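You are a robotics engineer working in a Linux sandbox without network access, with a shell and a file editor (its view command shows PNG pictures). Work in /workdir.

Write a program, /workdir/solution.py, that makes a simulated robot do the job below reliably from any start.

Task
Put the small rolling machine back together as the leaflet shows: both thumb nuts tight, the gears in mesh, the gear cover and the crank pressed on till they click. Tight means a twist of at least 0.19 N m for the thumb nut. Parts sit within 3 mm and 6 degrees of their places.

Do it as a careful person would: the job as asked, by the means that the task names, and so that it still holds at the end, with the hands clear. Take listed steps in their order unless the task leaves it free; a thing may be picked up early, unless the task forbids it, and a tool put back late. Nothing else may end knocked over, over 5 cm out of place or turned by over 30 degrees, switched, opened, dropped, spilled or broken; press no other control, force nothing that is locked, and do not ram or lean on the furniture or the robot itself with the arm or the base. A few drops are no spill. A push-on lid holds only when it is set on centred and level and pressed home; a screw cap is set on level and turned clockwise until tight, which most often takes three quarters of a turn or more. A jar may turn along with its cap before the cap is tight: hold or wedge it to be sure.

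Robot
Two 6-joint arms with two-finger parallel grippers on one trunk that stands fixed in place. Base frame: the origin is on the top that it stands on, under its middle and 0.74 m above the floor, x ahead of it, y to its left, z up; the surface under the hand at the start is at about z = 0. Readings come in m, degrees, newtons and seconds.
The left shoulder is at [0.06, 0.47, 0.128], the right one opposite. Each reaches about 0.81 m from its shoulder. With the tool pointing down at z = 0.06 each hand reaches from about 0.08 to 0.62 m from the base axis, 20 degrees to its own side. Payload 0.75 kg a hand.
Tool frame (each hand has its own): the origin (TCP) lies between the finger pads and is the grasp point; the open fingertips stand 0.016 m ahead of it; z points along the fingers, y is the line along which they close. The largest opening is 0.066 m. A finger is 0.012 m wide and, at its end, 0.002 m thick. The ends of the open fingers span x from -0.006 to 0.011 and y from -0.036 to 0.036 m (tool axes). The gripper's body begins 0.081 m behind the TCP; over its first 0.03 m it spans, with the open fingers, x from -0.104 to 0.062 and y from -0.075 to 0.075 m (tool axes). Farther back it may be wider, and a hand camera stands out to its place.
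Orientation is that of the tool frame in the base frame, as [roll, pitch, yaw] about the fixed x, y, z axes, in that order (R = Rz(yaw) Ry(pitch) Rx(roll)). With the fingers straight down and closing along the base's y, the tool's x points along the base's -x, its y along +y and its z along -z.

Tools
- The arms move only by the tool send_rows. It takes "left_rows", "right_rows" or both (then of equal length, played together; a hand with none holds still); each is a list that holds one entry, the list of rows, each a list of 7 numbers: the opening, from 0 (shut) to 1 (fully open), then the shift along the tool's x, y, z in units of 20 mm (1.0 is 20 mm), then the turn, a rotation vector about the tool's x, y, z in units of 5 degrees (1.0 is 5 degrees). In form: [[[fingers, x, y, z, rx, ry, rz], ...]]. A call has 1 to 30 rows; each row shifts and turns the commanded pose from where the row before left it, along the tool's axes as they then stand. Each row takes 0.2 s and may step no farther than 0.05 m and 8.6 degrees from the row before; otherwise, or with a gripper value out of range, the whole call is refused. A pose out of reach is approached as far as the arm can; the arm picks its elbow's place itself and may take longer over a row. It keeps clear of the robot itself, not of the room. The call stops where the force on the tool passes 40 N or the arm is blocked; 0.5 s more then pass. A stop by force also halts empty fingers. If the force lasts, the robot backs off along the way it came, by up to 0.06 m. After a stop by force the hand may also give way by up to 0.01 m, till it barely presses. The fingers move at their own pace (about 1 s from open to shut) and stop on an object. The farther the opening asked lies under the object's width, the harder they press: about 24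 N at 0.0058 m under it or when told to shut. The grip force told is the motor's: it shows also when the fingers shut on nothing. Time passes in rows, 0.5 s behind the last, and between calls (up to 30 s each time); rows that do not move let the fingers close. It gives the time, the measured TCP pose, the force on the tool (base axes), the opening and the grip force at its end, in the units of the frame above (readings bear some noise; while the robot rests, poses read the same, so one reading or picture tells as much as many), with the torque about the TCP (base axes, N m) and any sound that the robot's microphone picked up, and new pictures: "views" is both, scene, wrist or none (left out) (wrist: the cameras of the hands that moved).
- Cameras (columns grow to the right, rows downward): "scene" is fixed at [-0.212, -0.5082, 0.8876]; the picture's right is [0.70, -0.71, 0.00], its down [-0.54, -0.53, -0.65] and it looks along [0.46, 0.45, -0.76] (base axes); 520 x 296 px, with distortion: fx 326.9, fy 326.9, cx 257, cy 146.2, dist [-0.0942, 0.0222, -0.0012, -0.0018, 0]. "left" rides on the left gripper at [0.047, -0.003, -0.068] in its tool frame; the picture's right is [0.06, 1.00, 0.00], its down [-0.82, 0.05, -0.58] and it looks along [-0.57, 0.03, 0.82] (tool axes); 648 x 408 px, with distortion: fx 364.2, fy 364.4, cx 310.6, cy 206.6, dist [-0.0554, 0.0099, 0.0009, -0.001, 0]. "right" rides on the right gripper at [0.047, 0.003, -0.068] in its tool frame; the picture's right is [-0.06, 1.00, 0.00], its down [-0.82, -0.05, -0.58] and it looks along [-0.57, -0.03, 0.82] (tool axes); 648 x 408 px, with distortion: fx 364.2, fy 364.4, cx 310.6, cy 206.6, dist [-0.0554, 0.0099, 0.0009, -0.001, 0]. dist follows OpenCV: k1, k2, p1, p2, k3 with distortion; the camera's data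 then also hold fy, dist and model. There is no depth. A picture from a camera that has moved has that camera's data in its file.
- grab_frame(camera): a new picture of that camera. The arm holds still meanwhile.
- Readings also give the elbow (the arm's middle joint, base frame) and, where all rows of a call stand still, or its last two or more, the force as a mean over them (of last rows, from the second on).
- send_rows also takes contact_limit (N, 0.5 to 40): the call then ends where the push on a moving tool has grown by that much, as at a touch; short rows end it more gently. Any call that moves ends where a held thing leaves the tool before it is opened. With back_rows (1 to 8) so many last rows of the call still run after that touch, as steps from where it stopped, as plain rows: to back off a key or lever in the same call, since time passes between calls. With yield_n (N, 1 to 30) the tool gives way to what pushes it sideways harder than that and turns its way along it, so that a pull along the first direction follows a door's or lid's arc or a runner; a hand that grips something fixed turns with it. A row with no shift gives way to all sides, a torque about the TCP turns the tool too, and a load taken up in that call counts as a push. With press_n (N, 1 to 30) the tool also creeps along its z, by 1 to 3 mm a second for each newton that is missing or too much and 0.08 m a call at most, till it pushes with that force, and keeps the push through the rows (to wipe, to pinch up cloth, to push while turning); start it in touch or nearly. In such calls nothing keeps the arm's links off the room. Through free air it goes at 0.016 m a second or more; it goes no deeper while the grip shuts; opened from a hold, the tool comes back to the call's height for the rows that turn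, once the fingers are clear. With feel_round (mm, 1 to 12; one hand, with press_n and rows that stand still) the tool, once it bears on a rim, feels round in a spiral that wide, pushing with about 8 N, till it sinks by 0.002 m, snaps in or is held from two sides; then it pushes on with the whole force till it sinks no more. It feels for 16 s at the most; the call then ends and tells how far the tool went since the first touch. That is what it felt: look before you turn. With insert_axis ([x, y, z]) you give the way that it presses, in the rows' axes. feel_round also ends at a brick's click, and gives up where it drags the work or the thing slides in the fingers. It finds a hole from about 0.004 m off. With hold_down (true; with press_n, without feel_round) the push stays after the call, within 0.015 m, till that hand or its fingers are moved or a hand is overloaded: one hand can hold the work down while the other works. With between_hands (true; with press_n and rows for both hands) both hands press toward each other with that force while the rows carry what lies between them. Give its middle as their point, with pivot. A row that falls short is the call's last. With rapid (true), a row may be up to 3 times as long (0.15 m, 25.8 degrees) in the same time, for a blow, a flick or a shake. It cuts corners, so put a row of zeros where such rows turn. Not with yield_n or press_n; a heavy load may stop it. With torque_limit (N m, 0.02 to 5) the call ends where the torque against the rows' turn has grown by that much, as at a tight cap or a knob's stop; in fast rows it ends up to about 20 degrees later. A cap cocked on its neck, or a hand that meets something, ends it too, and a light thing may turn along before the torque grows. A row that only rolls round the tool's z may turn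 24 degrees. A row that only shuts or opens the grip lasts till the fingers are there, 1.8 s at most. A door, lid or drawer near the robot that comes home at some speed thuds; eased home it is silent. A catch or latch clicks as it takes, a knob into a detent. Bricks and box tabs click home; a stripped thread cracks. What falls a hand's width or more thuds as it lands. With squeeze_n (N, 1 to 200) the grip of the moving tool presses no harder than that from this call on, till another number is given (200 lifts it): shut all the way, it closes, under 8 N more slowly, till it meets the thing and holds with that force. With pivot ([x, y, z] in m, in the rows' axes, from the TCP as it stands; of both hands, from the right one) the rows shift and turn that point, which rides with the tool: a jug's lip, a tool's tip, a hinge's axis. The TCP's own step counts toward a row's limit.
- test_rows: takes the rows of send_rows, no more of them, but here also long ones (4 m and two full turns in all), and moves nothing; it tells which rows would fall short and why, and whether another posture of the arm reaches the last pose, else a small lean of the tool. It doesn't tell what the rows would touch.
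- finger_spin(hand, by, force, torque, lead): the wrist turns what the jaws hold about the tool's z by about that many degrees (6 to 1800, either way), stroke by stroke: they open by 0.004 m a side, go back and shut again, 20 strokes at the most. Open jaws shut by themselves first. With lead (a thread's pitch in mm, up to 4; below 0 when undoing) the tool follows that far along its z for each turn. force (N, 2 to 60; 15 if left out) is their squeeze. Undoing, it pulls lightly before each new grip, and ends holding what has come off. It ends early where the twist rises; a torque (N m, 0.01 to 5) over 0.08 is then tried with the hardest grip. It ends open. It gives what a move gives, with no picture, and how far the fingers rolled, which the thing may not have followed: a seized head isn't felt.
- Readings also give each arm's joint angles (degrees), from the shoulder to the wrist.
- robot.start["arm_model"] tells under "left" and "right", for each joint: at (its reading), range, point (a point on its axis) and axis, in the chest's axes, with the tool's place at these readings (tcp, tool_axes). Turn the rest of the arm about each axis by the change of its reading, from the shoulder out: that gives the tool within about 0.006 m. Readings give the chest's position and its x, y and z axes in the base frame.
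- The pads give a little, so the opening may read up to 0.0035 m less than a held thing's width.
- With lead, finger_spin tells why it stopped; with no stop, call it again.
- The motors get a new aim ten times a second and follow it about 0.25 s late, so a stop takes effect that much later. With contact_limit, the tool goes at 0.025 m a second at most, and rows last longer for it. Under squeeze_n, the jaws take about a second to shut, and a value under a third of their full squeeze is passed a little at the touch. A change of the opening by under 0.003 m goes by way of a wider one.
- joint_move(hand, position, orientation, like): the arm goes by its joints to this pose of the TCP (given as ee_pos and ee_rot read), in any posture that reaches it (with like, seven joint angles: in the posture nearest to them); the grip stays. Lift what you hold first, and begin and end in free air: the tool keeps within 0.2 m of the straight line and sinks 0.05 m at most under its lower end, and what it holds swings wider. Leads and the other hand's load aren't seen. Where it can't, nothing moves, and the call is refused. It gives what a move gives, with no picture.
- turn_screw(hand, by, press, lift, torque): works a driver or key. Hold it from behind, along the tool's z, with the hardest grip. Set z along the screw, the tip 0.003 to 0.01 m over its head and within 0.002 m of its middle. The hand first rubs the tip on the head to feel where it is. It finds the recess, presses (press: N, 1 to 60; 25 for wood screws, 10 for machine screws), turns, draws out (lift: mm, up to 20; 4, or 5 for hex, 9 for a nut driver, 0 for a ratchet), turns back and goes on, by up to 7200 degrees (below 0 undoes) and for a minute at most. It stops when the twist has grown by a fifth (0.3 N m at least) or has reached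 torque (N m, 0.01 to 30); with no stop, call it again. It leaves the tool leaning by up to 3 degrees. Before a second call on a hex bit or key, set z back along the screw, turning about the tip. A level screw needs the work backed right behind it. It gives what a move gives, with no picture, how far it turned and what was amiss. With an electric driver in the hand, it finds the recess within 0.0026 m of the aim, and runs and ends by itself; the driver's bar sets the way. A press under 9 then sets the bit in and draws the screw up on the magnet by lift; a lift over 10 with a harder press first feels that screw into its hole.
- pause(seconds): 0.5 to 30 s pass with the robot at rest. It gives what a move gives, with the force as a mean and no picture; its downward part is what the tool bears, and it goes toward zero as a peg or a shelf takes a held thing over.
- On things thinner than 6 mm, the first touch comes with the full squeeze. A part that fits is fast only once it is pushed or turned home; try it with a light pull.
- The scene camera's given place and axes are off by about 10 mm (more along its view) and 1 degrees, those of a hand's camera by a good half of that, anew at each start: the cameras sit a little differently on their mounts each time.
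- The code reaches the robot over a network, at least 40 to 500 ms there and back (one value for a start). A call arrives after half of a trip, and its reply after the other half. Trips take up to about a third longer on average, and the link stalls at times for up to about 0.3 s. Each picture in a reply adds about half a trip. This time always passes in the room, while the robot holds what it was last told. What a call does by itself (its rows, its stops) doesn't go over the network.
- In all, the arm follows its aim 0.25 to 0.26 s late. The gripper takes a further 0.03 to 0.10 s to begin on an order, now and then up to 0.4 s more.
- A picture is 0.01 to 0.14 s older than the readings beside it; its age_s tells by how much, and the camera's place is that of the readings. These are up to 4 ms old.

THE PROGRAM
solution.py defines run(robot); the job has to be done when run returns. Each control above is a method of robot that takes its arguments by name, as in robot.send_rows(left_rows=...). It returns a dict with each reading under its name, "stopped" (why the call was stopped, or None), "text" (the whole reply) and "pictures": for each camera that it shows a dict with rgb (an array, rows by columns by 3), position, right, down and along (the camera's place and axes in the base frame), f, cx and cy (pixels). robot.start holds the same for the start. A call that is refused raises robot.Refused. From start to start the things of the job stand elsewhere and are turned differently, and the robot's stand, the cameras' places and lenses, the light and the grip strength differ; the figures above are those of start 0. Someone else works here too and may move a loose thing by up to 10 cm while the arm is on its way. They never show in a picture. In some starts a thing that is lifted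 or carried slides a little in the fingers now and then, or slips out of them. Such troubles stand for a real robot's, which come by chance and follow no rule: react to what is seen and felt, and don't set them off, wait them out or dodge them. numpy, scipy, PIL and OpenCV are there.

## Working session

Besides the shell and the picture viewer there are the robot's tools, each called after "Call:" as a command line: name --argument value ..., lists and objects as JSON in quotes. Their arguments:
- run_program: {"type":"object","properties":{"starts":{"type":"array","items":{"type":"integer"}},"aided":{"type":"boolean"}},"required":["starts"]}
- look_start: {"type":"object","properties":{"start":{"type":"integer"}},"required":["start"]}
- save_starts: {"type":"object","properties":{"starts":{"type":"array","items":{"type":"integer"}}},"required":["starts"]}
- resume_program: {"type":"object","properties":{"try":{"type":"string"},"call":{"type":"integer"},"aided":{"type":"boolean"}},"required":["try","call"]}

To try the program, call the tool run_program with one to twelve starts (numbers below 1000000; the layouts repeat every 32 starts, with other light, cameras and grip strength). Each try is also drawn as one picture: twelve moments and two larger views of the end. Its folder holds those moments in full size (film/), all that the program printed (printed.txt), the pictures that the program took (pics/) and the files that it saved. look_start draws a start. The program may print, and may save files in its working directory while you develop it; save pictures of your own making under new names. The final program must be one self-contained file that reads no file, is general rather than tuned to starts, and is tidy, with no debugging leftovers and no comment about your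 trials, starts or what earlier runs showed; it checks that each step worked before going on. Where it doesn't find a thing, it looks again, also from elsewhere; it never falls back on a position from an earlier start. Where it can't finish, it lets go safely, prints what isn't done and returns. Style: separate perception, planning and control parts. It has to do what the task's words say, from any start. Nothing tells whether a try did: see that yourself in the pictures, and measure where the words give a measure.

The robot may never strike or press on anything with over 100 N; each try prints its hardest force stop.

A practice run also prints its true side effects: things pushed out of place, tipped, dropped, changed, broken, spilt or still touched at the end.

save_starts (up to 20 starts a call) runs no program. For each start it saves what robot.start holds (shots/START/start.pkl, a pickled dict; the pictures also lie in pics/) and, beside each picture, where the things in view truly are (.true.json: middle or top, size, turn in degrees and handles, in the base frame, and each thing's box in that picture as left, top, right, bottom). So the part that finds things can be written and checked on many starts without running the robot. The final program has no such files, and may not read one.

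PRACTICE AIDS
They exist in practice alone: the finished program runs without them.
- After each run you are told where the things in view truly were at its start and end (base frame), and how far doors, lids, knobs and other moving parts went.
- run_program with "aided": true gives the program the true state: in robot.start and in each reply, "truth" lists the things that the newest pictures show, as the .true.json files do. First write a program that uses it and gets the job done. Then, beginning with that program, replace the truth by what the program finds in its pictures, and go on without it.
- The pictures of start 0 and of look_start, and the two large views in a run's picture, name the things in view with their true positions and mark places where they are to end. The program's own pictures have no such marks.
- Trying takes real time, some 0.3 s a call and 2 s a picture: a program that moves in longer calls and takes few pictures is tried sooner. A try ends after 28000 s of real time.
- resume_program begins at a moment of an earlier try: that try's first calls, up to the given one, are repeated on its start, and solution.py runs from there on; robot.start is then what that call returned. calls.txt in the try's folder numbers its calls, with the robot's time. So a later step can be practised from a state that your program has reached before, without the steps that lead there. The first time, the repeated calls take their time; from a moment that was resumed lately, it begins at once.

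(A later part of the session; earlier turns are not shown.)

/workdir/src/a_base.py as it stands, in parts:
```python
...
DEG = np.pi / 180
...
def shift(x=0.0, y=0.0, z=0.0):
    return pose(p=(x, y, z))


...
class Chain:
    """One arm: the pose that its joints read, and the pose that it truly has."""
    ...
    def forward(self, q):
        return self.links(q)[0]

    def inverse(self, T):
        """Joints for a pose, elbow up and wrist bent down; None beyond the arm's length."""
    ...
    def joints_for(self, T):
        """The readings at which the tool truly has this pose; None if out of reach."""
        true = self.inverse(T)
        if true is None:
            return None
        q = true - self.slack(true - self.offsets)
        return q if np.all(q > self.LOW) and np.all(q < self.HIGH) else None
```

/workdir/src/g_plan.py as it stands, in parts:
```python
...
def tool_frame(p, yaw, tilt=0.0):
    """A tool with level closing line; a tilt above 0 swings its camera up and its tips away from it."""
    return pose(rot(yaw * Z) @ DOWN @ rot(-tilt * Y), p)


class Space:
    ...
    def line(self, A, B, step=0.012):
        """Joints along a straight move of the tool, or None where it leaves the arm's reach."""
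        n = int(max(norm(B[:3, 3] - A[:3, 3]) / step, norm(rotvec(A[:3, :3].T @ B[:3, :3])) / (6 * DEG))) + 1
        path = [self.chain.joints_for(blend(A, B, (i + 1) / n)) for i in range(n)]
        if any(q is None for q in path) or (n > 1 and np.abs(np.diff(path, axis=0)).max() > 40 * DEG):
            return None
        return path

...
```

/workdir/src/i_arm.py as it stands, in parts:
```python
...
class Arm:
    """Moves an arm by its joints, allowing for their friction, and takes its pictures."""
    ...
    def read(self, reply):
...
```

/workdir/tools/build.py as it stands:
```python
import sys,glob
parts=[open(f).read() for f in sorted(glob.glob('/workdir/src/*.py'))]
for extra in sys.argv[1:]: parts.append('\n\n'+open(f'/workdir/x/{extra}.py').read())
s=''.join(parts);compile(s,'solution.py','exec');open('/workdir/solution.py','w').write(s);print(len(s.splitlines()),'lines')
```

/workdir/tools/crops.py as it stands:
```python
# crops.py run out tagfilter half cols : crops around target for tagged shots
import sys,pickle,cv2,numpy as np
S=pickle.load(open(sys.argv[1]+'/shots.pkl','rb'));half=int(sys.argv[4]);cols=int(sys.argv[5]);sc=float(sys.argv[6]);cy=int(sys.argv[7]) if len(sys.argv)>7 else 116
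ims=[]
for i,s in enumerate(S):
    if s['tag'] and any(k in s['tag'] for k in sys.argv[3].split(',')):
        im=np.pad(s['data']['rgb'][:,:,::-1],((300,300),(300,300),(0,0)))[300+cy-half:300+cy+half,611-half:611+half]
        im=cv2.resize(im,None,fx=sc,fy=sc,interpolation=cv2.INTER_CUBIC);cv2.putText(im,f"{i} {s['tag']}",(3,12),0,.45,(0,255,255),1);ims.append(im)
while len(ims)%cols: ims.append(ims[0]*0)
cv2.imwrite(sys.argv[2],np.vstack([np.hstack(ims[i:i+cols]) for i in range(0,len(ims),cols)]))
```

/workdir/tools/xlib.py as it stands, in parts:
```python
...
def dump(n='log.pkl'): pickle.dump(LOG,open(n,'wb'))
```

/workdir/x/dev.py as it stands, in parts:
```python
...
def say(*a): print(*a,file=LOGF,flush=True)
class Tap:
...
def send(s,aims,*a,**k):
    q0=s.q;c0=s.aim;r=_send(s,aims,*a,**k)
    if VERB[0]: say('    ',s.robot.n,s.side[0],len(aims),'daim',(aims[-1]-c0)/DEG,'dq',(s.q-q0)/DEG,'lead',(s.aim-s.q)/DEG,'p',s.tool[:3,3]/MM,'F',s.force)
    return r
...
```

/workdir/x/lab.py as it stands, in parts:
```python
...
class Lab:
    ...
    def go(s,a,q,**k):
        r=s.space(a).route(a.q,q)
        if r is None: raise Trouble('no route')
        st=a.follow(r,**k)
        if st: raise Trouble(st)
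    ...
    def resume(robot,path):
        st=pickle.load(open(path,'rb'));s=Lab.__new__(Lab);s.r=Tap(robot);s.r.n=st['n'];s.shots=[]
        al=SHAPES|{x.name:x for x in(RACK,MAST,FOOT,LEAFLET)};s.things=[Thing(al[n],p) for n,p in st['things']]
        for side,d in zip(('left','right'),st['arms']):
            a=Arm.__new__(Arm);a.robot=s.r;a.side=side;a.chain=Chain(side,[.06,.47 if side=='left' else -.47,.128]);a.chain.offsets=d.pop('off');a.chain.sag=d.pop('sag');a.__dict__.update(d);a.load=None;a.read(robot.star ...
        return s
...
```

```bash
cd /workdir; cat runs/012_start0/log.txt | cut -c1-230 | head -60
```

```text
     20 l 2 daim [0. 0. 0. 0. 0. 0.] dq [ 0.09  0.   -0.11 -0.09 -0.1  -0.03] lead [-0.05 -0.15 -0.37  0.87  0.02 -0.28] p [151.59 154.37 186.51] F [ 0.2  2.6 -0.6]
     21 l 3 daim [ -5.04  16.13   3.39   1.26 -41.12   3.2 ] dq [ -5.21  15.84   2.52   1.04 -40.05   2.56] lead [ 0.12  0.14  0.5   1.08 -1.05  0.36] p [218.77  51.51  40.59] F [ 0.8 -0.4  0.3]
     22 l 1 daim [ 1.24  0.24  0.    0.   -0.66  0.54] dq [ 0.59  0.18  0.39  0.04 -1.27  0.57] lead [ 0.77  0.2   0.11  1.04 -0.43  0.32] p [215.02  48.12  37.31] F [ 0.6 -0.4  0.9]
     23 l 1 daim [ 0.21  0.   -0.91  0.    0.67  0.  ] dq [ 0.29  0.36 -0.15 -0.01  0.29  0.39] lead [ 0.69 -0.16 -0.65  1.05 -0.06 -0.07] p [212.71  48.03  35.19] F [-1.1  2.4  0.8]
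     24 l 1 daim [ 0.   -1.02  0.    0.    0.    0.  ] dq [ 0.06 -0.03 -0.17 -0.    0.2  -0.04] lead [ 0.63 -1.15 -0.48  1.05 -0.25 -0.02] p [212.4   47.54  36.2 ] F [-0.2  1.9 -1.5]
     25 l 1 daim [ 0.    0.    0.   -0.38 -0.33  0.  ] dq [ 0.01  0.01 -0.03  0.01 -0.27 -0.09] lead [ 0.62 -1.16 -0.45  0.66 -0.31  0.07] p [212.69  46.44  36.31] F [ 0.9 -1.5 -1.1]
     26 l 1 daim [ 0.    0.    0.   -0.25  0.44  0.  ] dq [ 0.16  0.   -0.05 -0.34  0.03  0.01] lead [ 0.47 -1.16 -0.4   0.75  0.1   0.06] p [212.57  46.24  36.51] F [ 0.7 -0.9 -0.8]
     27 l 1 daim [ 0.    0.    0.   -0.27  0.24  0.  ] dq [ 0.04 -0.01 -0.   -0.11  0.01  0.09] lead [ 0.42 -1.15 -0.4   0.59  0.33 -0.03] p [212.57  46.24  36.61] F [ 0.6 -1.3  0. ]
     28 l 1 daim [ 0.    0.    0.   -0.27  0.24  0.  ] dq [-0.01 -0.02  0.03 -0.47  0.78 -0.01] lead [ 0.43 -1.13 -0.43  0.8  -0.21 -0.02] p [213.09  49.43  36.67] F [ 0.   0.2 -0.5]
     29 l 1 daim [ 0.    0.    0.    0.34 -0.72  0.  ] dq [ 0.06 -0.03 -0.06  0.14 -0.71  0.21] lead [ 0.37 -1.11 -0.37  1.   -0.22 -0.24] p [213.16  46.43  37.11] F [ 0.  -0.2 -0.9]
     30 l 1 daim [ 0.    0.    0.   -0.24  0.49  0.  ] dq [-0.01 -0.04  0.03 -0.    0.11  0.09] lead [ 0.38 -1.06 -0.4   0.76  0.15 -0.32] p [213.06  46.94  37.3 ] F [ 1.5 -0.7 -0.5]
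     31 l 2 daim [-1.01  2.48  2.03  0.96 -3.01 -1.29] dq [-0.24  1.46  1.6   0.31 -2.96 -0.55] lead [-0.39 -0.05  0.03  1.41  0.1  -1.06] p [213.24  48.96  18.46] F [ 0.8 -0.5  1.1]
     32 l 1 daim [ 0.    0.   -0.96  0.39  0.    0.  ] dq [-0.02  0.08  0.06  0.46 -0.03 -0.15] lead [-0.37 -0.12 -0.99  1.34  0.13 -0.92] p [211.95  48.97  17.55] F [-1.1  3.   0.3]
     33 l 1 daim [ 0.    0.   -0.37  0.    0.    0.  ] dq [-0.01  0.07 -0.84  0.25  0.27 -0.14] lead [-0.36 -0.19 -0.53  1.09 -0.14 -0.78] p [212.71  44.98  20.8 ] F [-1.2  2.  -0.3]
     34 l 1 daim [ 0.   -0.91  0.98  0.    0.    0.  ] dq [-0.01  0.01  0.07 -0.    0.02 -0.01] lead [-0.35 -1.12  0.38  1.1  -0.16 -0.77] p [212.62  45.48  20.39] F [-0.5 -2.6 -1.4]
     35 l 1 daim [ 0.    0.    0.   -0.53  0.66  0.  ] dq [-0.07  0.01  0.39 -0.38  0.29 -0.09] lead [-0.28 -1.12 -0.02  0.95  0.21 -0.69] p [213.05  49.26  18.55] F [ 1.8 -2.6 -0.8]
     36 l 1 daim [ 0.    0.    0.    0.28 -0.68  0.  ] dq [-0.01 -0.06  0.16  0.01 -0.4  -0.01] lead [-0.27 -1.07 -0.17  1.22 -0.06 -0.68] p [213.25  48.76  18.26] F [ 0.3 -2.1 -0.6]
     37 l 1 daim [ 0.    0.    0.    0.13 -0.29  0.  ] dq [ 0.    0.01 -0.01 -0.    0.1   0.  ] lead [-0.27 -1.07 -0.16  1.35 -0.46 -0.68] p [213.15  49.06  18.25] F [-0.5  0.5 -1.7]
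     38 l 1 daim [ 0.    0.    0.    0.13 -0.37  0.  ] dq [-0.03  0.01 -0.07  0.49 -0.43  0.03] lead [-0.24 -1.08 -0.1   0.99 -0.41 -0.71] p [212.64  46.87  18.48] F [ 0.3 -1.5 -2. ]
     39 l 1 daim [ 0.    0.    0.   -0.4   0.35  0.  ] dq [ 0.03 -0.01 -0.01 -0.34 -0.09  0.1 ] lead [-0.27 -1.08 -0.08  0.94  0.03 -0.81] p [213.53  46.76  18.59] F [ 0.8 -1.2 -0.4]
     40 l 1 daim [0.   0.   0.   0.   0.21 0.  ] dq [-0.07 -0.05  0.09 -0.01  0.26 -0.17] lead [-0.2  -1.03 -0.18  0.95 -0.02 -0.64] p [213.65  48.26  18.57] F [ 0.4 -1.9 -0.7]
     41 l 2 daim [0. 0. 0. 0. 0. 0.] dq [ 0.   -0.02 -0.05 -0.13  0.37  0.07] lead [-0.2  -1.   -0.13  1.08 -0.38 -0.71] p [213.66  49.26  18.96] F [0.  0.3 0.3]
     42 l 2 daim [0. 0. 0. 0. 0. 0.] dq [-0.01  0.01 -0.04 -0.    0.03 -0.01] lead [-0.2  -1.02 -0.09  1.08 -0.41 -0.7 ] p [213.76  49.16  19.06] F [-0.6 -0.7  0.3]
pick nylon bush err [0.56 0.62 1.43 0.01 0.01 0.3 ] after [ 1.37  1.02  0.94 -0.1   0.31  0.3 ] open 0.0198 grip 23.8 F [-0.6 -0.7  0.3] n 42
     43 l 4 daim [ 0.   -3.43 -3.6   0.01  6.23 -0.01] dq [ 0.05 -2.95 -3.02 -0.09  5.87 -0.04] lead [-0.24 -1.5  -0.66  1.18 -0.05 -0.67] p [214.35  47.31  56.33] F [ 0.3  0.5 -2.8]
     44 l 1 daim [0. 0. 0. 0. 0. 0.] dq [-0.02 -0.16  0.03  0.    0.03 -0.02] lead [-0.23 -1.34 -0.69  1.17 -0.08 -0.65] p [214.45  47.41  57.43] F [ 1.  -0.7 -1.6]
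  lifted F [ 1.  -0.7 -1.6] open 0.0198
     45 l 1 daim [ -5.21  16.09 -56.31   0.41  41.14   0.97] dq [ -4.7   14.92 -56.61   0.45  41.41   0.18] lead [-0.74 -0.17 -0.39  1.13 -0.35  0.13] p [276.69  -3.28 217.13] F [-2.4  4.6 -2.4]
     46 r 1 daim [ 22.71  17.99  -7.23   6.7  -23.94   3.19] dq [ 22.18  17.29  -5.76   6.94 -23.49   1.99] lead [ 0.83  0.2  -1.1   0.99 -0.67  0.92] p [281.1 -90.1 193.2] F [-1.8 -1.2 -0.8]
     47 r 1 daim [0. 0. 0. 0. 0. 0.] dq [-0.01  0.19 -0.15  0.02 -0.07  0.07] lead [ 0.84  0.02 -0.95  0.97 -0.6   0.85] p [282.  -89.5 192.9] F [-1.4 -1.9 -0.1]
     48 r 1 daim [-22.83 -18.45   6.65  -6.03  23.89  -2.65] dq [-21.67 -18.19   5.78  -5.53  22.69  -1.76] lead [-0.33 -0.24 -0.08  0.46  0.6  -0.05] p [ 280.4 -214.6  254.8] F [0.9 0.9 0.2]
     49 l 1 daim [ -0.56 -34.82  63.6   -0.27 -69.28  -0.75] dq [ -0.69 -33.68  62.68  -0.19 -68.74  -0.18] lead [-0.6  -1.31  0.54  1.05 -0.88 -0.44] p [277.83  10.62 210.18] F [ 0.7 -2.8 -0.1]
     50 r 1 daim [ 22.86  18.71  -7.1    5.46 -23.36   2.88] dq [ 22.57  17.63  -5.62   4.79 -23.05   2.71] lead [-0.03  0.84 -1.56  1.14  0.29  0.13] p [276.4 -87.9 194.6] F [-1.3 -2.5 -0.3]
     51 r 1 daim [0. 0. 0. 0. 0. 0.] dq [ 0.01  0.16 -0.14  0.   -0.18  0.11] lead [-0.04  0.68 -1.42  1.14  0.47  0.02] p [277.5 -87.3 194.4] F [-1.1 -2.3 -0.8]
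     52 r 1 daim [-23.74 -18.05   6.62  -5.3   24.43  -3.71] dq [-23.07 -16.34   4.47  -4.82  24.22  -3.28] lead [-0.72 -1.03  0.72  0.65  0.68 -0.41] p [ 285.7 -213.9  254.9] F [0.8 0.8 1.1]
pick thumb nut err [ 1.01 -0.11  4.03 -0.19  0.1   0.05] after [ 0.8  -0.34  4.13 -0.18 -0.    0.05] open 0.0237 grip 24.3 F [ 1.7 -0.6  3.9] n 76
  lifted F [-0.4  0.5 -1.8] open 0.0237
pick brass gear err [-0.39 -0.71 -0.09  0.84  0.55  1.06] after [ 1.36 -2.41 -0.09  0.75  0.44  0.66] open 0.0291 grip 23.7 F [-2.6  1.   3.1] n 117
  lifted F [-0.5 -1.  -1.9] open 0.0291
pick crank err [-0.13 -0.09  1.21 -0.07 -0.21 -0.55] after [-1.56 -0.2   1.11 -0.06 -0.51 -0.65] open 0.0166 grip 23.6 F [ 0.4 -0.7  0. ] n 149
  lifted F [ 0.6  0.5 -2.7] open 0.0166
pick spacer tube err [ 0.05 -0.3   0.54  0.08  0.   -0.42] after [-0.05 -0.33  0.53  0.09 -0.1  -0.42] open 0.0118 grip 24.1 F [-0.4  1.   2.4] n 180
  lifted F [ 1.1  1.7 -1.4] open 0.0118
```

```bash
cd /workdir; python - <<'E'
import pickle,numpy as np
np.set_printoptions(precision=2,suppress=True,linewidth=200)
L=pickle.load(open('runs/008_start0/log.pkl','rb'))
S=[l for l in L if l['tag']=='stairs'][:27]
c0=S[0]['c']
for l in S: print(np.degrees(l['c']-c0)[0].round(1),np.degrees(l['q']-c0),l['F'],l['M'])
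E
python tools/crops.py runs/012_start0 v/a.png own,side 85 6 1.5 205
```

```text
0.0 [-0.    0.03 -0.03 -0.64 -0.04  0.48] [0.6, 0.3, 1.2] [-0.01, -0.04, 0.07]
0.2 [ 0.23 -0.01  0.39 -0.56 -0.2   0.32] [0.5, -0.9, 1.0] [0.03, 0.01, -0.02]
0.4 [ 0.34  0.05  0.35 -0.19  0.21  0.44] [0.8, 1.0, 0.6] [0.01, -0.07, -0.06]
0.6 [0.63 0.31 0.4  0.2  0.22 0.86] [0.7, 0.3, 1.4] [0.02, -0.07, -0.03]
0.8 [0.96 0.53 0.62 0.26 0.58 1.2 ] [-0.4, 0.5, 0.8] [-0.06, -0.04, -0.01]
1.0 [0.99 0.64 0.83 0.65 0.58 1.26] [0.3, -0.1, 1.4] [0.02, 0.03, -0.01]
0.8 [1.   0.88 0.81 0.32 0.84 1.25] [0.0, 0.7, -0.1] [0.02, 0.01, 0.04]
0.6 [1.02 0.92 0.75 0.24 0.57 1.26] [0.0, -0.7, 0.4] [0.03, -0.01, 0.02]
0.4 [ 1.07  0.72  0.83 -0.03  0.16  1.29] [0.7, -0.7, 0.2] [0.01, 0.0, 0.0]
0.2 [ 0.83  0.67  0.78 -0.13  0.06  1.04] [1.7, -0.4, -0.6] [0.02, 0.08, 0.02]
0.0 [ 0.66  0.53  0.68 -0.31 -0.12  0.77] [-0.6, -1.1, -0.9] [-0.03, 0.01, 0.02]
-0.2 [ 0.38  0.34  0.31 -0.38 -0.16  0.37] [-0.3, -0.1, -1.4] [-0.01, -0.04, 0.02]
-0.4 [ 0.11  0.19  0.2  -0.55 -0.42  0.  ] [0.4, 0.3, -1.1] [0.02, 0.04, 0.02]
-0.6 [ 0.1   0.04 -0.1  -1.   -0.6  -0.03] [-0.4, 0.1, -1.6] [-0.01, 0.05, 0.05]
-0.8 [-0.27 -0.14 -0.28 -0.95 -0.75 -0.39] [0.0, 0.2, -1.6] [0.02, 0.01, 0.05]
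-1.0 [-0.34 -0.43 -0.37 -1.31 -0.91 -0.48] [-0.5, -1.0, -1.4] [-0.02, 0.02, 0.02]
-1.2 [-0.61 -0.47 -0.85 -1.36 -0.89 -0.75] [0.5, -0.8, -1.4] [0.03, -0.04, 0.04]
-1.4 [-0.63 -0.78 -0.97 -1.8  -1.11 -0.78] [0.1, -0.5, -1.6] [0.01, 0.06, -0.01]
-1.2 [-0.6  -0.84 -1.06 -1.68 -1.15 -0.75] [0.5, 0.4, -0.6] [0.0, -0.05, -0.05]
-1.0 [-0.6  -0.82 -1.1  -1.59 -1.02 -0.75] [0.6, -0.5, -0.6] [-0.01, -0.05, -0.01]
-0.8 [-0.66 -0.89 -1.   -1.51 -0.84 -0.8 ] [0.5, -0.2, 1.0] [0.0, -0.04, -0.06]
-0.6 [-0.65 -0.72 -0.95 -1.05 -0.61 -0.68] [0.7, 0.6, 0.2] [0.0, -0.04, -0.04]
-0.4 [-0.24 -0.76 -0.61 -1.08 -0.71 -0.27] [0.5, 0.5, 0.8] [-0.01, -0.02, -0.03]
-0.2 [-0.27 -0.57 -0.49 -0.76 -0.09 -0.29] [0.0, -0.1, 0.0] [0.01, -0.08, -0.03]
0.0 [-0.24 -0.45 -0.14 -0.39 -0.12 -0.15] [0.2, 0.6, 0.6] [0.0, -0.03, -0.03]
0.2 [ 0.23 -0.25  0.16 -0.42 -0.22  0.33] [0.2, 0.5, 1.6] [-0.04, 0.03, -0.04]
0.4 [ 0.32  0.1   0.11 -0.18  0.3   0.53] [0.3, -0.1, 0.7] [0.04, 0.0, -0.02]
```

View /workdir/v/a.png

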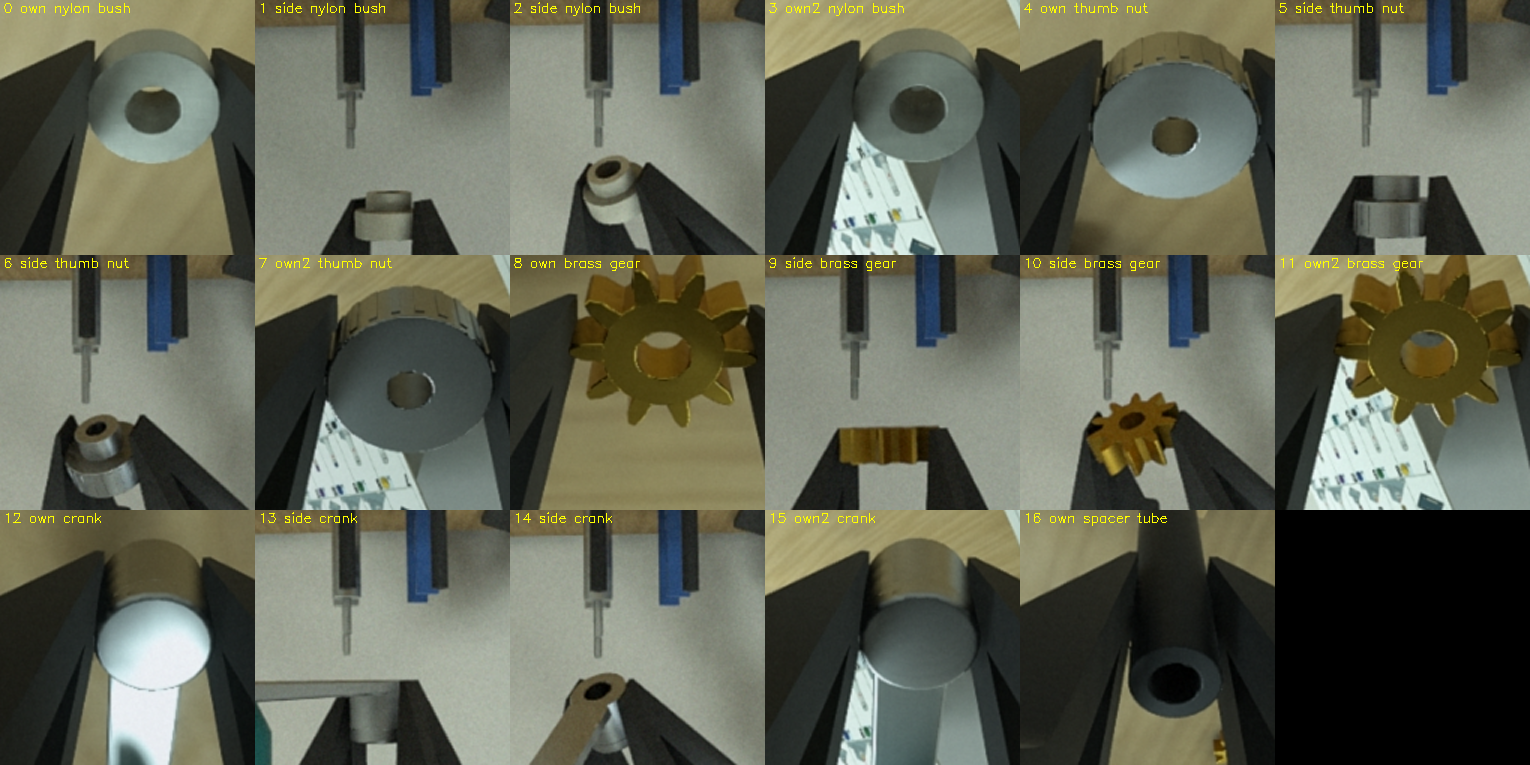

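```bash
cd /workdir; cat > x/e2.py <<'E'
def run(robot):
    s=Lab.resume(robot,'/workdir/runs/010_start0/state_cal.pkl');L=s.L
    q0=L.chain.joints_for(tool_frame([.25,.15,.25],-1.));s.go(L,q0);D={}
    def rec(k): D.setdefault(k,[]).append(np.r_[L.aim,L.q,L.force,L.reply['clock']])
    for i in range(25): L.send([L.aim]);rec('still')
    for i in range(8): L.read(s.r.pause(seconds=1));rec('pause')
    for i in range(10): L.send([L.aim]*8);rec('still8')
    a=L.aim
    for j in(4,1):
        for k in list(range(20))+list(range(20,-1,-1)): L.send([a+np.eye(6)[j]*k*.08*DEG]);rec(f'stair{j}')
    for i in range(12):
        L.send([a-np.eye(6)[1]*2*DEG]);rec('up');L.send([a-np.eye(6)[1]*(2-.5*k)*DEG for k in range(1,5)]);rec('down')
    pickle.dump(D,open('D.pkl','wb'))
E
python tools/build.py dev lab e2
```

```text
1009 lines
```

Call:
resume_program --try "010_start0" --call 18 --aided true

```text
start 0: the program ran to its end; ended at 189 s after 150 calls; force stops 0; side effects: none; picture: runs/013_start0/film.png
truly, at the start (base frame, m): end housing middle [0.145, 0.175, 0.078], turned 84.0 degrees; long roller middle [0.32, 0.36, 0.093], turned -96.0 degrees; short roller middle [0.314, 0.301, 0.085], turned -96.0 degrees; side plate middle [0.29, -0.109, 0.015], turned -80.0 degrees; blue wiper middle [0.25, 0.367, 0.066], turned -96.0 degrees; spacer tube middle [0.308, 0.241, 0.075], turned -96.0 degrees; nylon bush middle [0.212, 0.051, 0.007], turned -7.0 degrees; brass gear middle [0.234, 0.14, 0.005], turned -57.0 degrees; blue wiper middle [0.244, 0.307, 0.066], turned -96.0 degrees; spacer tube middle [0.238, 0.248, 0.075], turned -96.0 degrees; nylon bush middle [0.132, -0.183, 0.007], turned 45.0 degrees; brass gear middle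 [0.404, 0.074, 0.005], turned 48.0 degrees; thumb nut middle [0.283, 0.043, 0.009], turned -78.0 degrees; thumb nut middle [0.364, 0.006, 0.009], turned -44.0 degrees; gear cover middle [0.096, -0.286, 0.013], turned -27.0 degrees; crank middle [0.407, 0.241, 0.018], turned -120.0 degrees
truly, at the end (base frame, m): end housing middle [0.145, 0.175, 0.078], turned 84.0 degrees; long roller middle [0.32, 0.36, 0.093], turned -96.0 degrees; short roller middle [0.314, 0.301, 0.085], turned -96.0 degrees; side plate middle [0.29, -0.109, 0.015], turned -80.0 degrees; blue wiper middle [0.25, 0.367, 0.066], turned -96.0 degrees; spacer tube middle [0.308, 0.241, 0.075], turned -96.0 degrees; nylon bush middle [0.212, 0.051, 0.007], turned -7.0 degrees; brass gear middle [0.234, 0.14, 0.005], turned -57.0 degrees; blue wiper middle [0.244, 0.307, 0.066], turned -96.0 degrees; spacer tube middle [0.238, 0.248, 0.075], turned -96.0 degrees; nylon bush middle [0.132, -0.183, 0.007], turned 45.0 degrees; brass gear middle [0.404, 0.074, 0.005], turned 48.0 degrees; thumb nut middle [0.283, 0.043, 0.009], turned -78.0 degrees; thumb nut middle [0.364, 0.006, 0.009], turned -44.0 degrees; gear cover middle [0.096, -0.286, 0.013], turned -27.0 degrees; crank middle [0.407, 0.241, 0.018], turned -120.0 degrees
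```

```bash
cd /workdir; cat > tools/plot.py <<'E'
import cv2,numpy as np
COL=[(255,0,0),(0,160,0),(0,0,255),(200,160,0),(200,0,200),(0,140,255),(0,0,0)]
def panel(series,title='',w=1400,h=200,grid=None):
    im=np.full((h,w,3),255,np.uint8);a=np.concatenate([np.ravel(s) for s in series]);lo,hi=np.nanmin(a),np.nanmax(a)+1e-9
    y=lambda v:int(h-10-(v-lo)/(hi-lo)*(h-25))
    if grid:
        for g in np.arange(np.ceil(lo/grid),hi/grid)*grid: cv2.line(im,(0,y(g)),(w,y(g)),(225,225,225))
    for k,s in enumerate(series):
        P=[(int(10+i*(w-20)/max(1,len(s)-1)),y(v)) for i,v in enumerate(s)];cv2.polylines(im,[np.array(P)],False,COL[k%7],1,cv2.LINE_AA)
        for p in P: cv2.circle(im,p,2,COL[k%7],-1)
    cv2.putText(im,f'{title} [{lo:.2f},{hi:.2f}]',(5,12),0,.45,(0,0,0));return im
E
python - <<'E'
import pickle,sys;sys.path.insert(0,'tools');from plot import *
D=pickle.load(open('runs/013_start0/D.pkl','rb'));A=np.degrees(np.vstack([D[k] for k in('still','pause','still8','stair4','stair1','up','down')]));a0=A[0,:6]
print([(k,len(v)) for k,v in D.items()])
cv2.imwrite('v/a.png',np.vstack([panel([A[:,j]-a0[j],A[:,6+j]-a0[j]],f'q{j+1}',h=170,grid=.2) for j in range(6)]))
E
```

```text
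[('still', 25), ('pause', 8), ('still8', 10), ('stair4', 41), ('stair1', 41), ('up', 12), ('down', 12)]
```

View /workdir/v/a.png

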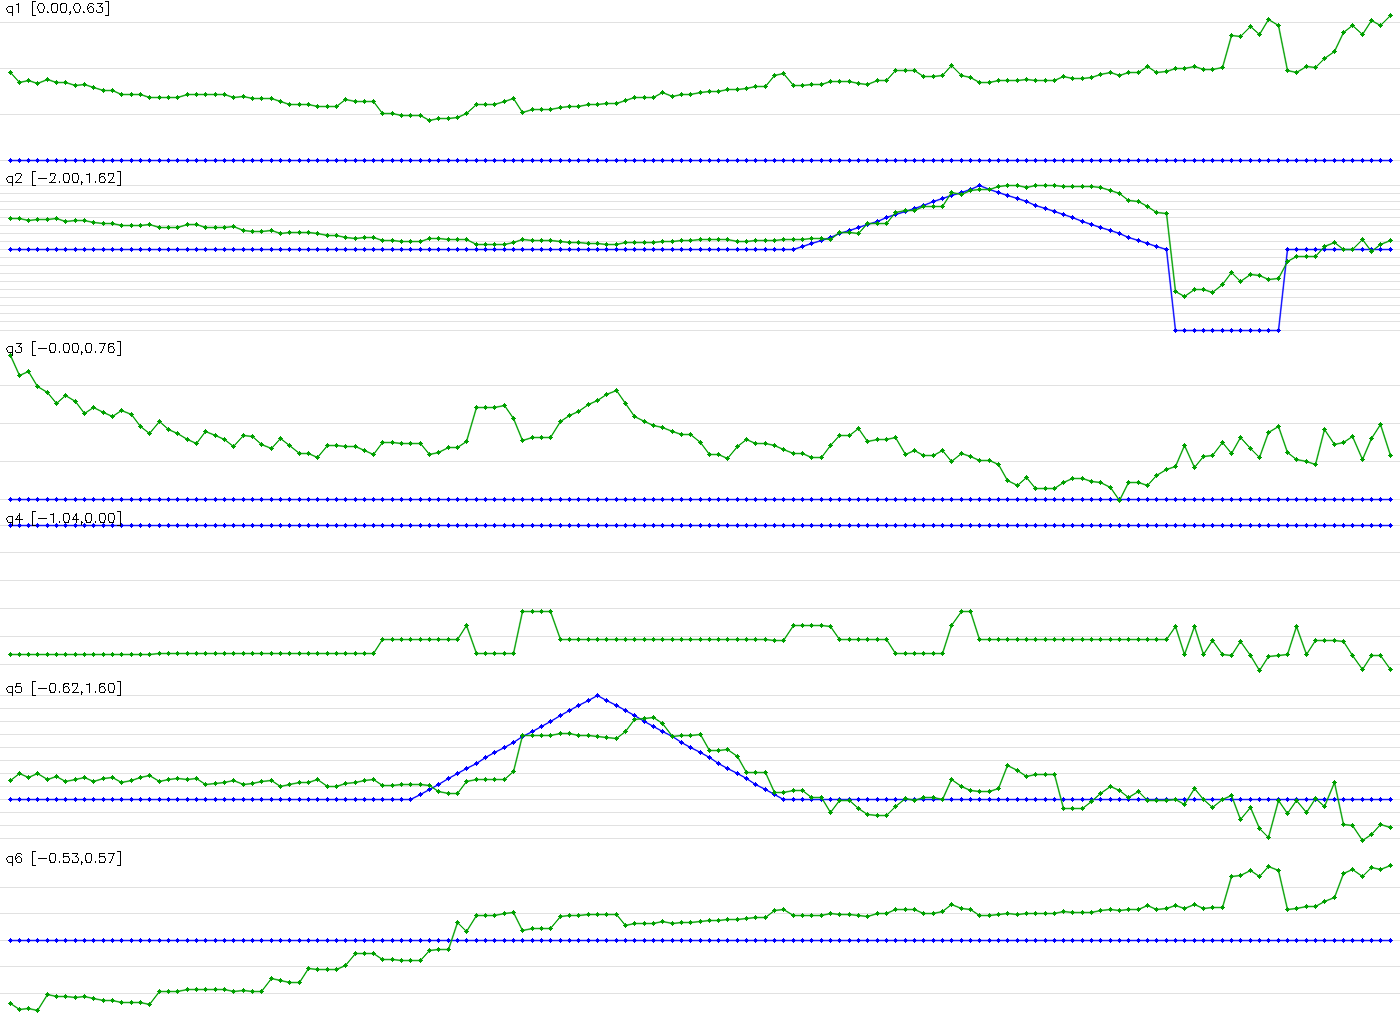

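```bash
cd /workdir
cat > x/e2.py <<'E'
def run(robot):
    r=Tap(robot);L=Arm(r,'left');rng=np.random.default_rng(3);D=[]
    T=shift(z=.02)@L.chain.forward(L.q);e=Rotation.from_matrix(T[:3,:3]).as_euler('xyz',degrees=True)
    L.read(r.joint_move(hand='left',position=T[:3,3].tolist(),orientation=e.tolist(),like=robot.start['left_joint angles']));L.aim=L.chain.inverse(T)
    say((L.aim-L.q)/DEG)
    def rec(k,q0,n): D.append(np.r_[k,L.aim,q0,L.q,L.force,n])
    for i in range(30):
        while True:
            rr=rng.uniform(.24,.5);a=rng.uniform(-1.1,-.4);g=L.chain.inverse(tool_frame([.06+rr*np.cos(a),.47+rr*np.sin(a),rng.uniform(.22,.3)],a+rng.uniform(-1.5,1.5),rng.uniform(-.2,.3)))
            if g is not None and np.all(g>Chain.LOW) and np.all(g<Chain.HIGH) and g[1]>-.25 and L.chain.forward(g)[0,3]<.38: break
        q0=L.q;L.send([g]);rec(0,q0,0);q0=L.q;L.send([g]);rec(1,q0,0)
        for k in range(4):
            q0=L.q;n=[1,4][k%2];d=rng.choice([-1,1],6)*rng.uniform(1.0,2,6)*DEG;a=L.aim;L.send([a+d*(j+1)/n for j in range(n)]+[a+d]);rec(2,q0,n)
    pickle.dump(np.array(D),open('D.pkl','wb'));print(time.time()-T0)
E
python tools/build.py dev lab e2
```

```text
1010 lines
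```

Call:
run_program --starts '[0,4]' --aided true

```text
start 0: the program ran to its end; ended at 259 s after 181 calls; force stops 0; side effects: none; picture: runs/014_start0/film.png
truly, at the start (base frame, m): end housing middle [0.145, 0.175, 0.078], turned 84.0 degrees; long roller middle [0.32, 0.36, 0.093], turned -96.0 degrees; short roller middle [0.314, 0.301, 0.085], turned -96.0 degrees; side plate middle [0.29, -0.109, 0.015], turned -80.0 degrees; blue wiper middle [0.25, 0.367, 0.066], turned -96.0 degrees; spacer tube middle [0.308, 0.241, 0.075], turned -96.0 degrees; nylon bush middle [0.212, 0.051, 0.007], turned -7.0 degrees; brass gear middle [0.234, 0.14, 0.005], turned -57.0 degrees; blue wiper middle [0.244, 0.307, 0.066], turned -96.0 degrees; spacer tube middle [0.238, 0.248, 0.075], turned -96.0 degrees; nylon bush middle [0.132, -0.183, 0.007], turned 45.0 degrees; brass gear middle [0.404, 0.074, 0.005], turned 48.0 degrees; thumb nut middle [0.283, 0.043, 0.009], turned -78.0 degrees; thumb nut middle [0.364, 0.006, 0.009], turned -44.0 degrees; gear cover middle [0.096, -0.286, 0.013], turned -27.0 degrees; crank middle [0.407, 0.241, 0.018], turned -120.0 degrees
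truly, at the end (base frame, m): end housing middle [0.145, 0.175, 0.078], turned 84.0 degrees; long roller middle [0.32, 0.36, 0.093], turned -96.0 degrees; short roller middle [0.314, 0.301, 0.085], turned -96.0 degrees; side plate middle [0.29, -0.109, 0.015], turned -80.0 degrees; blue wiper middle [0.25, 0.367, 0.066], turned -96.0 degrees; spacer tube middle [0.308, 0.241, 0.075], turned -96.0 degrees; nylon bush middle [0.212, 0.051, 0.007], turned -7.0 degrees; brass gear middle [0.234, 0.14, 0.005], turned -57.0 degrees; blue wiper middle [0.244, 0.307, 0.066], turned -96.0 degrees; spacer tube middle [0.238, 0.248, 0.075], turned -96.0 degrees; nylon bush middle [0.132, -0.183, 0.007], turned 45.0 degrees; brass gear middle [0.404, 0.074, 0.005], turned 48.0 degrees; thumb nut middle [0.283, 0.043, 0.009], turned -78.0 degrees; thumb nut middle [0.364, 0.006, 0.009], turned -44.0 degrees; gear cover middle [0.096, -0.286, 0.013], turned -27.0 degrees; crank middle [0.407, 0.241, 0.018], turned -120.0 degrees
106.08907985687256

start 4: the program ran to its end; ended at 282 s after 181 calls; force stops 0; side effects: none; picture: runs/014_start4/film.png
truly, at the start (base frame, m): end housing middle [0.235, 0.121, 0.078], turned 15.0 degrees; long roller middle [0.411, 0.357, 0.093], turned -97.0 degrees; short roller middle [0.403, 0.297, 0.085], turned -97.0 degrees; side plate middle [0.367, -0.053, 0.015], turned -90.0 degrees; blue wiper middle [0.341, 0.366, 0.066], turned -97.0 degrees; spacer tube middle [0.395, 0.238, 0.075], turned -97.0 degrees; blue wiper middle [0.334, 0.306, 0.066], turned -97.0 degrees; spacer tube middle [0.326, 0.247, 0.075], turned -97.0 degrees; brass gear middle [0.236, -0.02, 0.005], turned -22.0 degrees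; thumb nut middle [0.123, -0.302, 0.009], turned -95.0 degrees; thumb nut middle [0.417, -0.278, 0.009], turned 151.0 degrees; gear cover middle [0.272, -0.104, 0.013], turned 145.0 degrees; crank middle [0.395, 0.078, 0.018], turned 45.0 degrees; pine rest middle [0.367, -0.053, 0.006], turned -90.0 degrees; rolling machine leaflet middle [0.567, 0.108, 0.133], turned -91.0 degrees; pine parts block middle [0.368, 0.302, 0.02], turned -97.0 degrees
truly, at the end (base frame, m): end housing middle [0.235, 0.121, 0.078], turned 15.0 degrees; long roller middle [0.411, 0.357, 0.093], turned -97.0 degrees; short roller middle [0.403, 0.297, 0.085], turned -97.0 degrees; side plate middle [0.367, -0.053, 0.015], turned -90.0 degrees; blue wiper middle [0.341, 0.366, 0.066], turned -97.0 degrees; spacer tube middle [0.395, 0.238, 0.075], turned -97.0 degrees; blue wiper middle [0.334, 0.306, 0.066], turned -97.0 degrees; spacer tube middle [0.326, 0.247, 0.075], turned -97.0 degrees; brass gear middle [0.236, -0.02, 0.005], turned -22.0 degrees; thumb nut middle [0.123, -0.302, 0.009], turned -95.0 degrees; thumb nut middle [0.417, -0.278, 0.009], turned 151.0 degrees; gear cover middle [0.272, -0.104, 0.013], turned 145.0 degrees; crank middle [0.395, 0.078, 0.018], turned 45.0 degrees; pine rest middle [0.367, -0.053, 0.006], turned -90.0 degrees; rolling machine leaflet middle [0.567, 0.108, 0.133], turned -91.0 degrees; pine parts block middle [0.368, 0.302, 0.02], turned -97.0 degrees
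112.67235040664673
```

```bash
cd /workdir; cat runs/014*/log.txt; python - <<'E'
import pickle,numpy as np
np.set_printoptions(precision=2,suppress=True,linewidth=200)
for s in(0,4):
    D=pickle.load(open(f'runs/014_start{s}/D.pkl','rb'));k=D[:,0];aim=np.degrees(D[:,1:7]);q0=np.degrees(D[:,7:13]);q=np.degrees(D[:,13:19]);n=D[:,-1]
    print('still drift',np.std((q-q0)[k==1],0))
    r=np.radians(q);up=np.sin(r[:,1]+.2);fo=np.sin(r[:,1]+r[:,2]);ha=fo*np.cos(r[:,4])+np.cos(r[:,1]+r[:,2])*np.sin(r[:,4])*np.cos(r[:,3])
    for j in range(6):
        o=[]
        for sel in(k==0,(k==2)&(n==1),(k==2)&(n==4)):
            m=sel&(np.abs(q-q0)[:,j]>.3);A=np.c_[np.sign(q-q0)[:,j],np.ones(len(q))]
            if j in(1,2,4):A=np.c_[A,up,ha]
            y=(aim-q)[:,j];c=np.linalg.lstsq(A[m],y[m],rcond=None)[0];o.append(f'{c} sd {np.std(y[m]-A[m]@c):.2f}')
        print(s,j+1,*o,sep=' | ')
E
```

```text
[ 0.03 -0.09 -1.21 -0.07  0.19  0.03]
[ 0.01 -0.09 -1.3   0.03  0.24  0.04]
   # 8 send_rows left hand out of reach, approached as far as the arm can: row 7 (row 7: the arm would meet the other arm; short by 0.02 m and 4.0 degrees) | the right wrist leant on something, up to 6 N
   # 9 send_rows the right wrist leant on something, up to 6 N
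   # 10 send_rows the right wrist leant on something, up to 5 N
   # 31 send_rows left hand out of reach, approached as far as the arm can: row 3 (row 3: the arm would meet the other arm; short by 0.003 m and 1.0 degrees)
   # 32 send_rows left hand out of reach, approached as far as the arm can: row 1 (row 1: the arm would meet the other arm; short by 0.008 m and 6.0 degrees)
   # 35 send_rows left hand out of reach, approached as far as the arm can: row 1 (row 1: the arm would meet the other arm; short by 0.004 m and 1.0 degrees)
   # 50 send_rows left hand out of reach, approached as far as the arm can: row 13 (row 13: joint 5 at its end (1 is at the shoulder); short by 0.007 m and 8.0 degrees)
   # 52 send_rows left hand out of reach, approached as far as the arm can: row 1 (row 1: joint 5 at its end (1 is at the shoulder); short by 0.013 m and 3.0 degrees)
   # 55 send_rows left hand out of reach, approached as far as the arm can: row 3 (row 3: joint 5 at its end (1 is at the shoulder); short by 0.006 m and 1.0 degrees)
   # 56 send_rows left hand out of reach, approached as far as the arm can: row 3 (row 3: joint 5 at its end (1 is at the shoulder); short by 0.005 m and 3.0 degrees)
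   # 58 send_rows left hand out of reach, approached as far as the arm can: row 1 (row 1: joint 5 at its end (1 is at the shoulder); short by 0.008 m and 2.0 degrees)
   # 104 send_rows stopped in row 6 (left hand): the arm was blocked (hand on the other arm); the commanded pose is now the measured one
still drift [0.04 0.14 0.25 0.1  0.16 0.17]
0 | 1 | [ 0.36 -0.06] sd 0.21 | [ 0.33 -0.04] sd 0.21 | [ 0.37 -0.05] sd 0.12
0 | 2 | [ 0.49 -0.7  -0.01 -0.7 ] sd 0.22 | [ 0.48 -0.66 -0.6  -0.09] sd 0.23 | [ 0.48 -0.69 -0.67 -0.45] sd 0.16
0 | 3 | [ 0.47 -0.4  -1.18  0.69] sd 0.48 | [ 0.39 -0.47 -0.81  0.58] sd 0.36 | [ 0.41 -0.48 -0.51  0.63] sd 0.25
0 | 4 | [0.17 0.07] sd 0.15 | [0.18 0.05] sd 0.14 | [0.16 0.07] sd 0.14
0 | 5 | [ 0.19 -0.01  0.28 -1.06] sd 0.32 | [ 0.09 -0.06  0.19 -1.1 ] sd 0.27 | [ 0.11 -0.05  0.2  -0.85] sd 0.20
0 | 6 | [0.48 0.08] sd 0.21 | [ 0.33 -0.  ] sd 0.23 | [ 0.32 -0.  ] sd 0.17
still drift [0.54 0.3  1.98 0.35 0.16 2.41]
4 | 1 | [ 0.25 -0.28] sd 3.48 | [ 0.94 -0.1 ] sd 3.18 | [ 0.55 -0.24] sd 2.88
4 | 2 | [  3.18   3.12 -13.62  33.32] sd 7.08 | [  4.69   3.37 -11.5   28.6 ] sd 6.12 | [ 1.95  0.18 -6.3  24.99] sd 7.25
4 | 3 | [  2.77  -3.3   10.83 -35.41] sd 8.87 | [  0.12  -0.48   9.68 -28.46] sd 8.36 | [ -1.3   -0.58   6.42 -27.09] sd 8.93
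4 | 4 | [-0.25  1.25] sd 2.32 | [-0.39  0.81] sd 2.49 | [-0.16  0.61] sd 1.86
4 | 5 | [ 1.15  0.55 -6.69 29.1 ] sd 5.79 | [ 1.02 -0.91 -3.26 20.87] sd 5.91 | [-0.75 -1.36 -3.24 18.42] sd 6.08
4 | 6 | [ 3.64 13.57] sd 19.24 | [ 0.99 11.34] sd 18.42 | [ 3.71 11.31] sd 19.25
```

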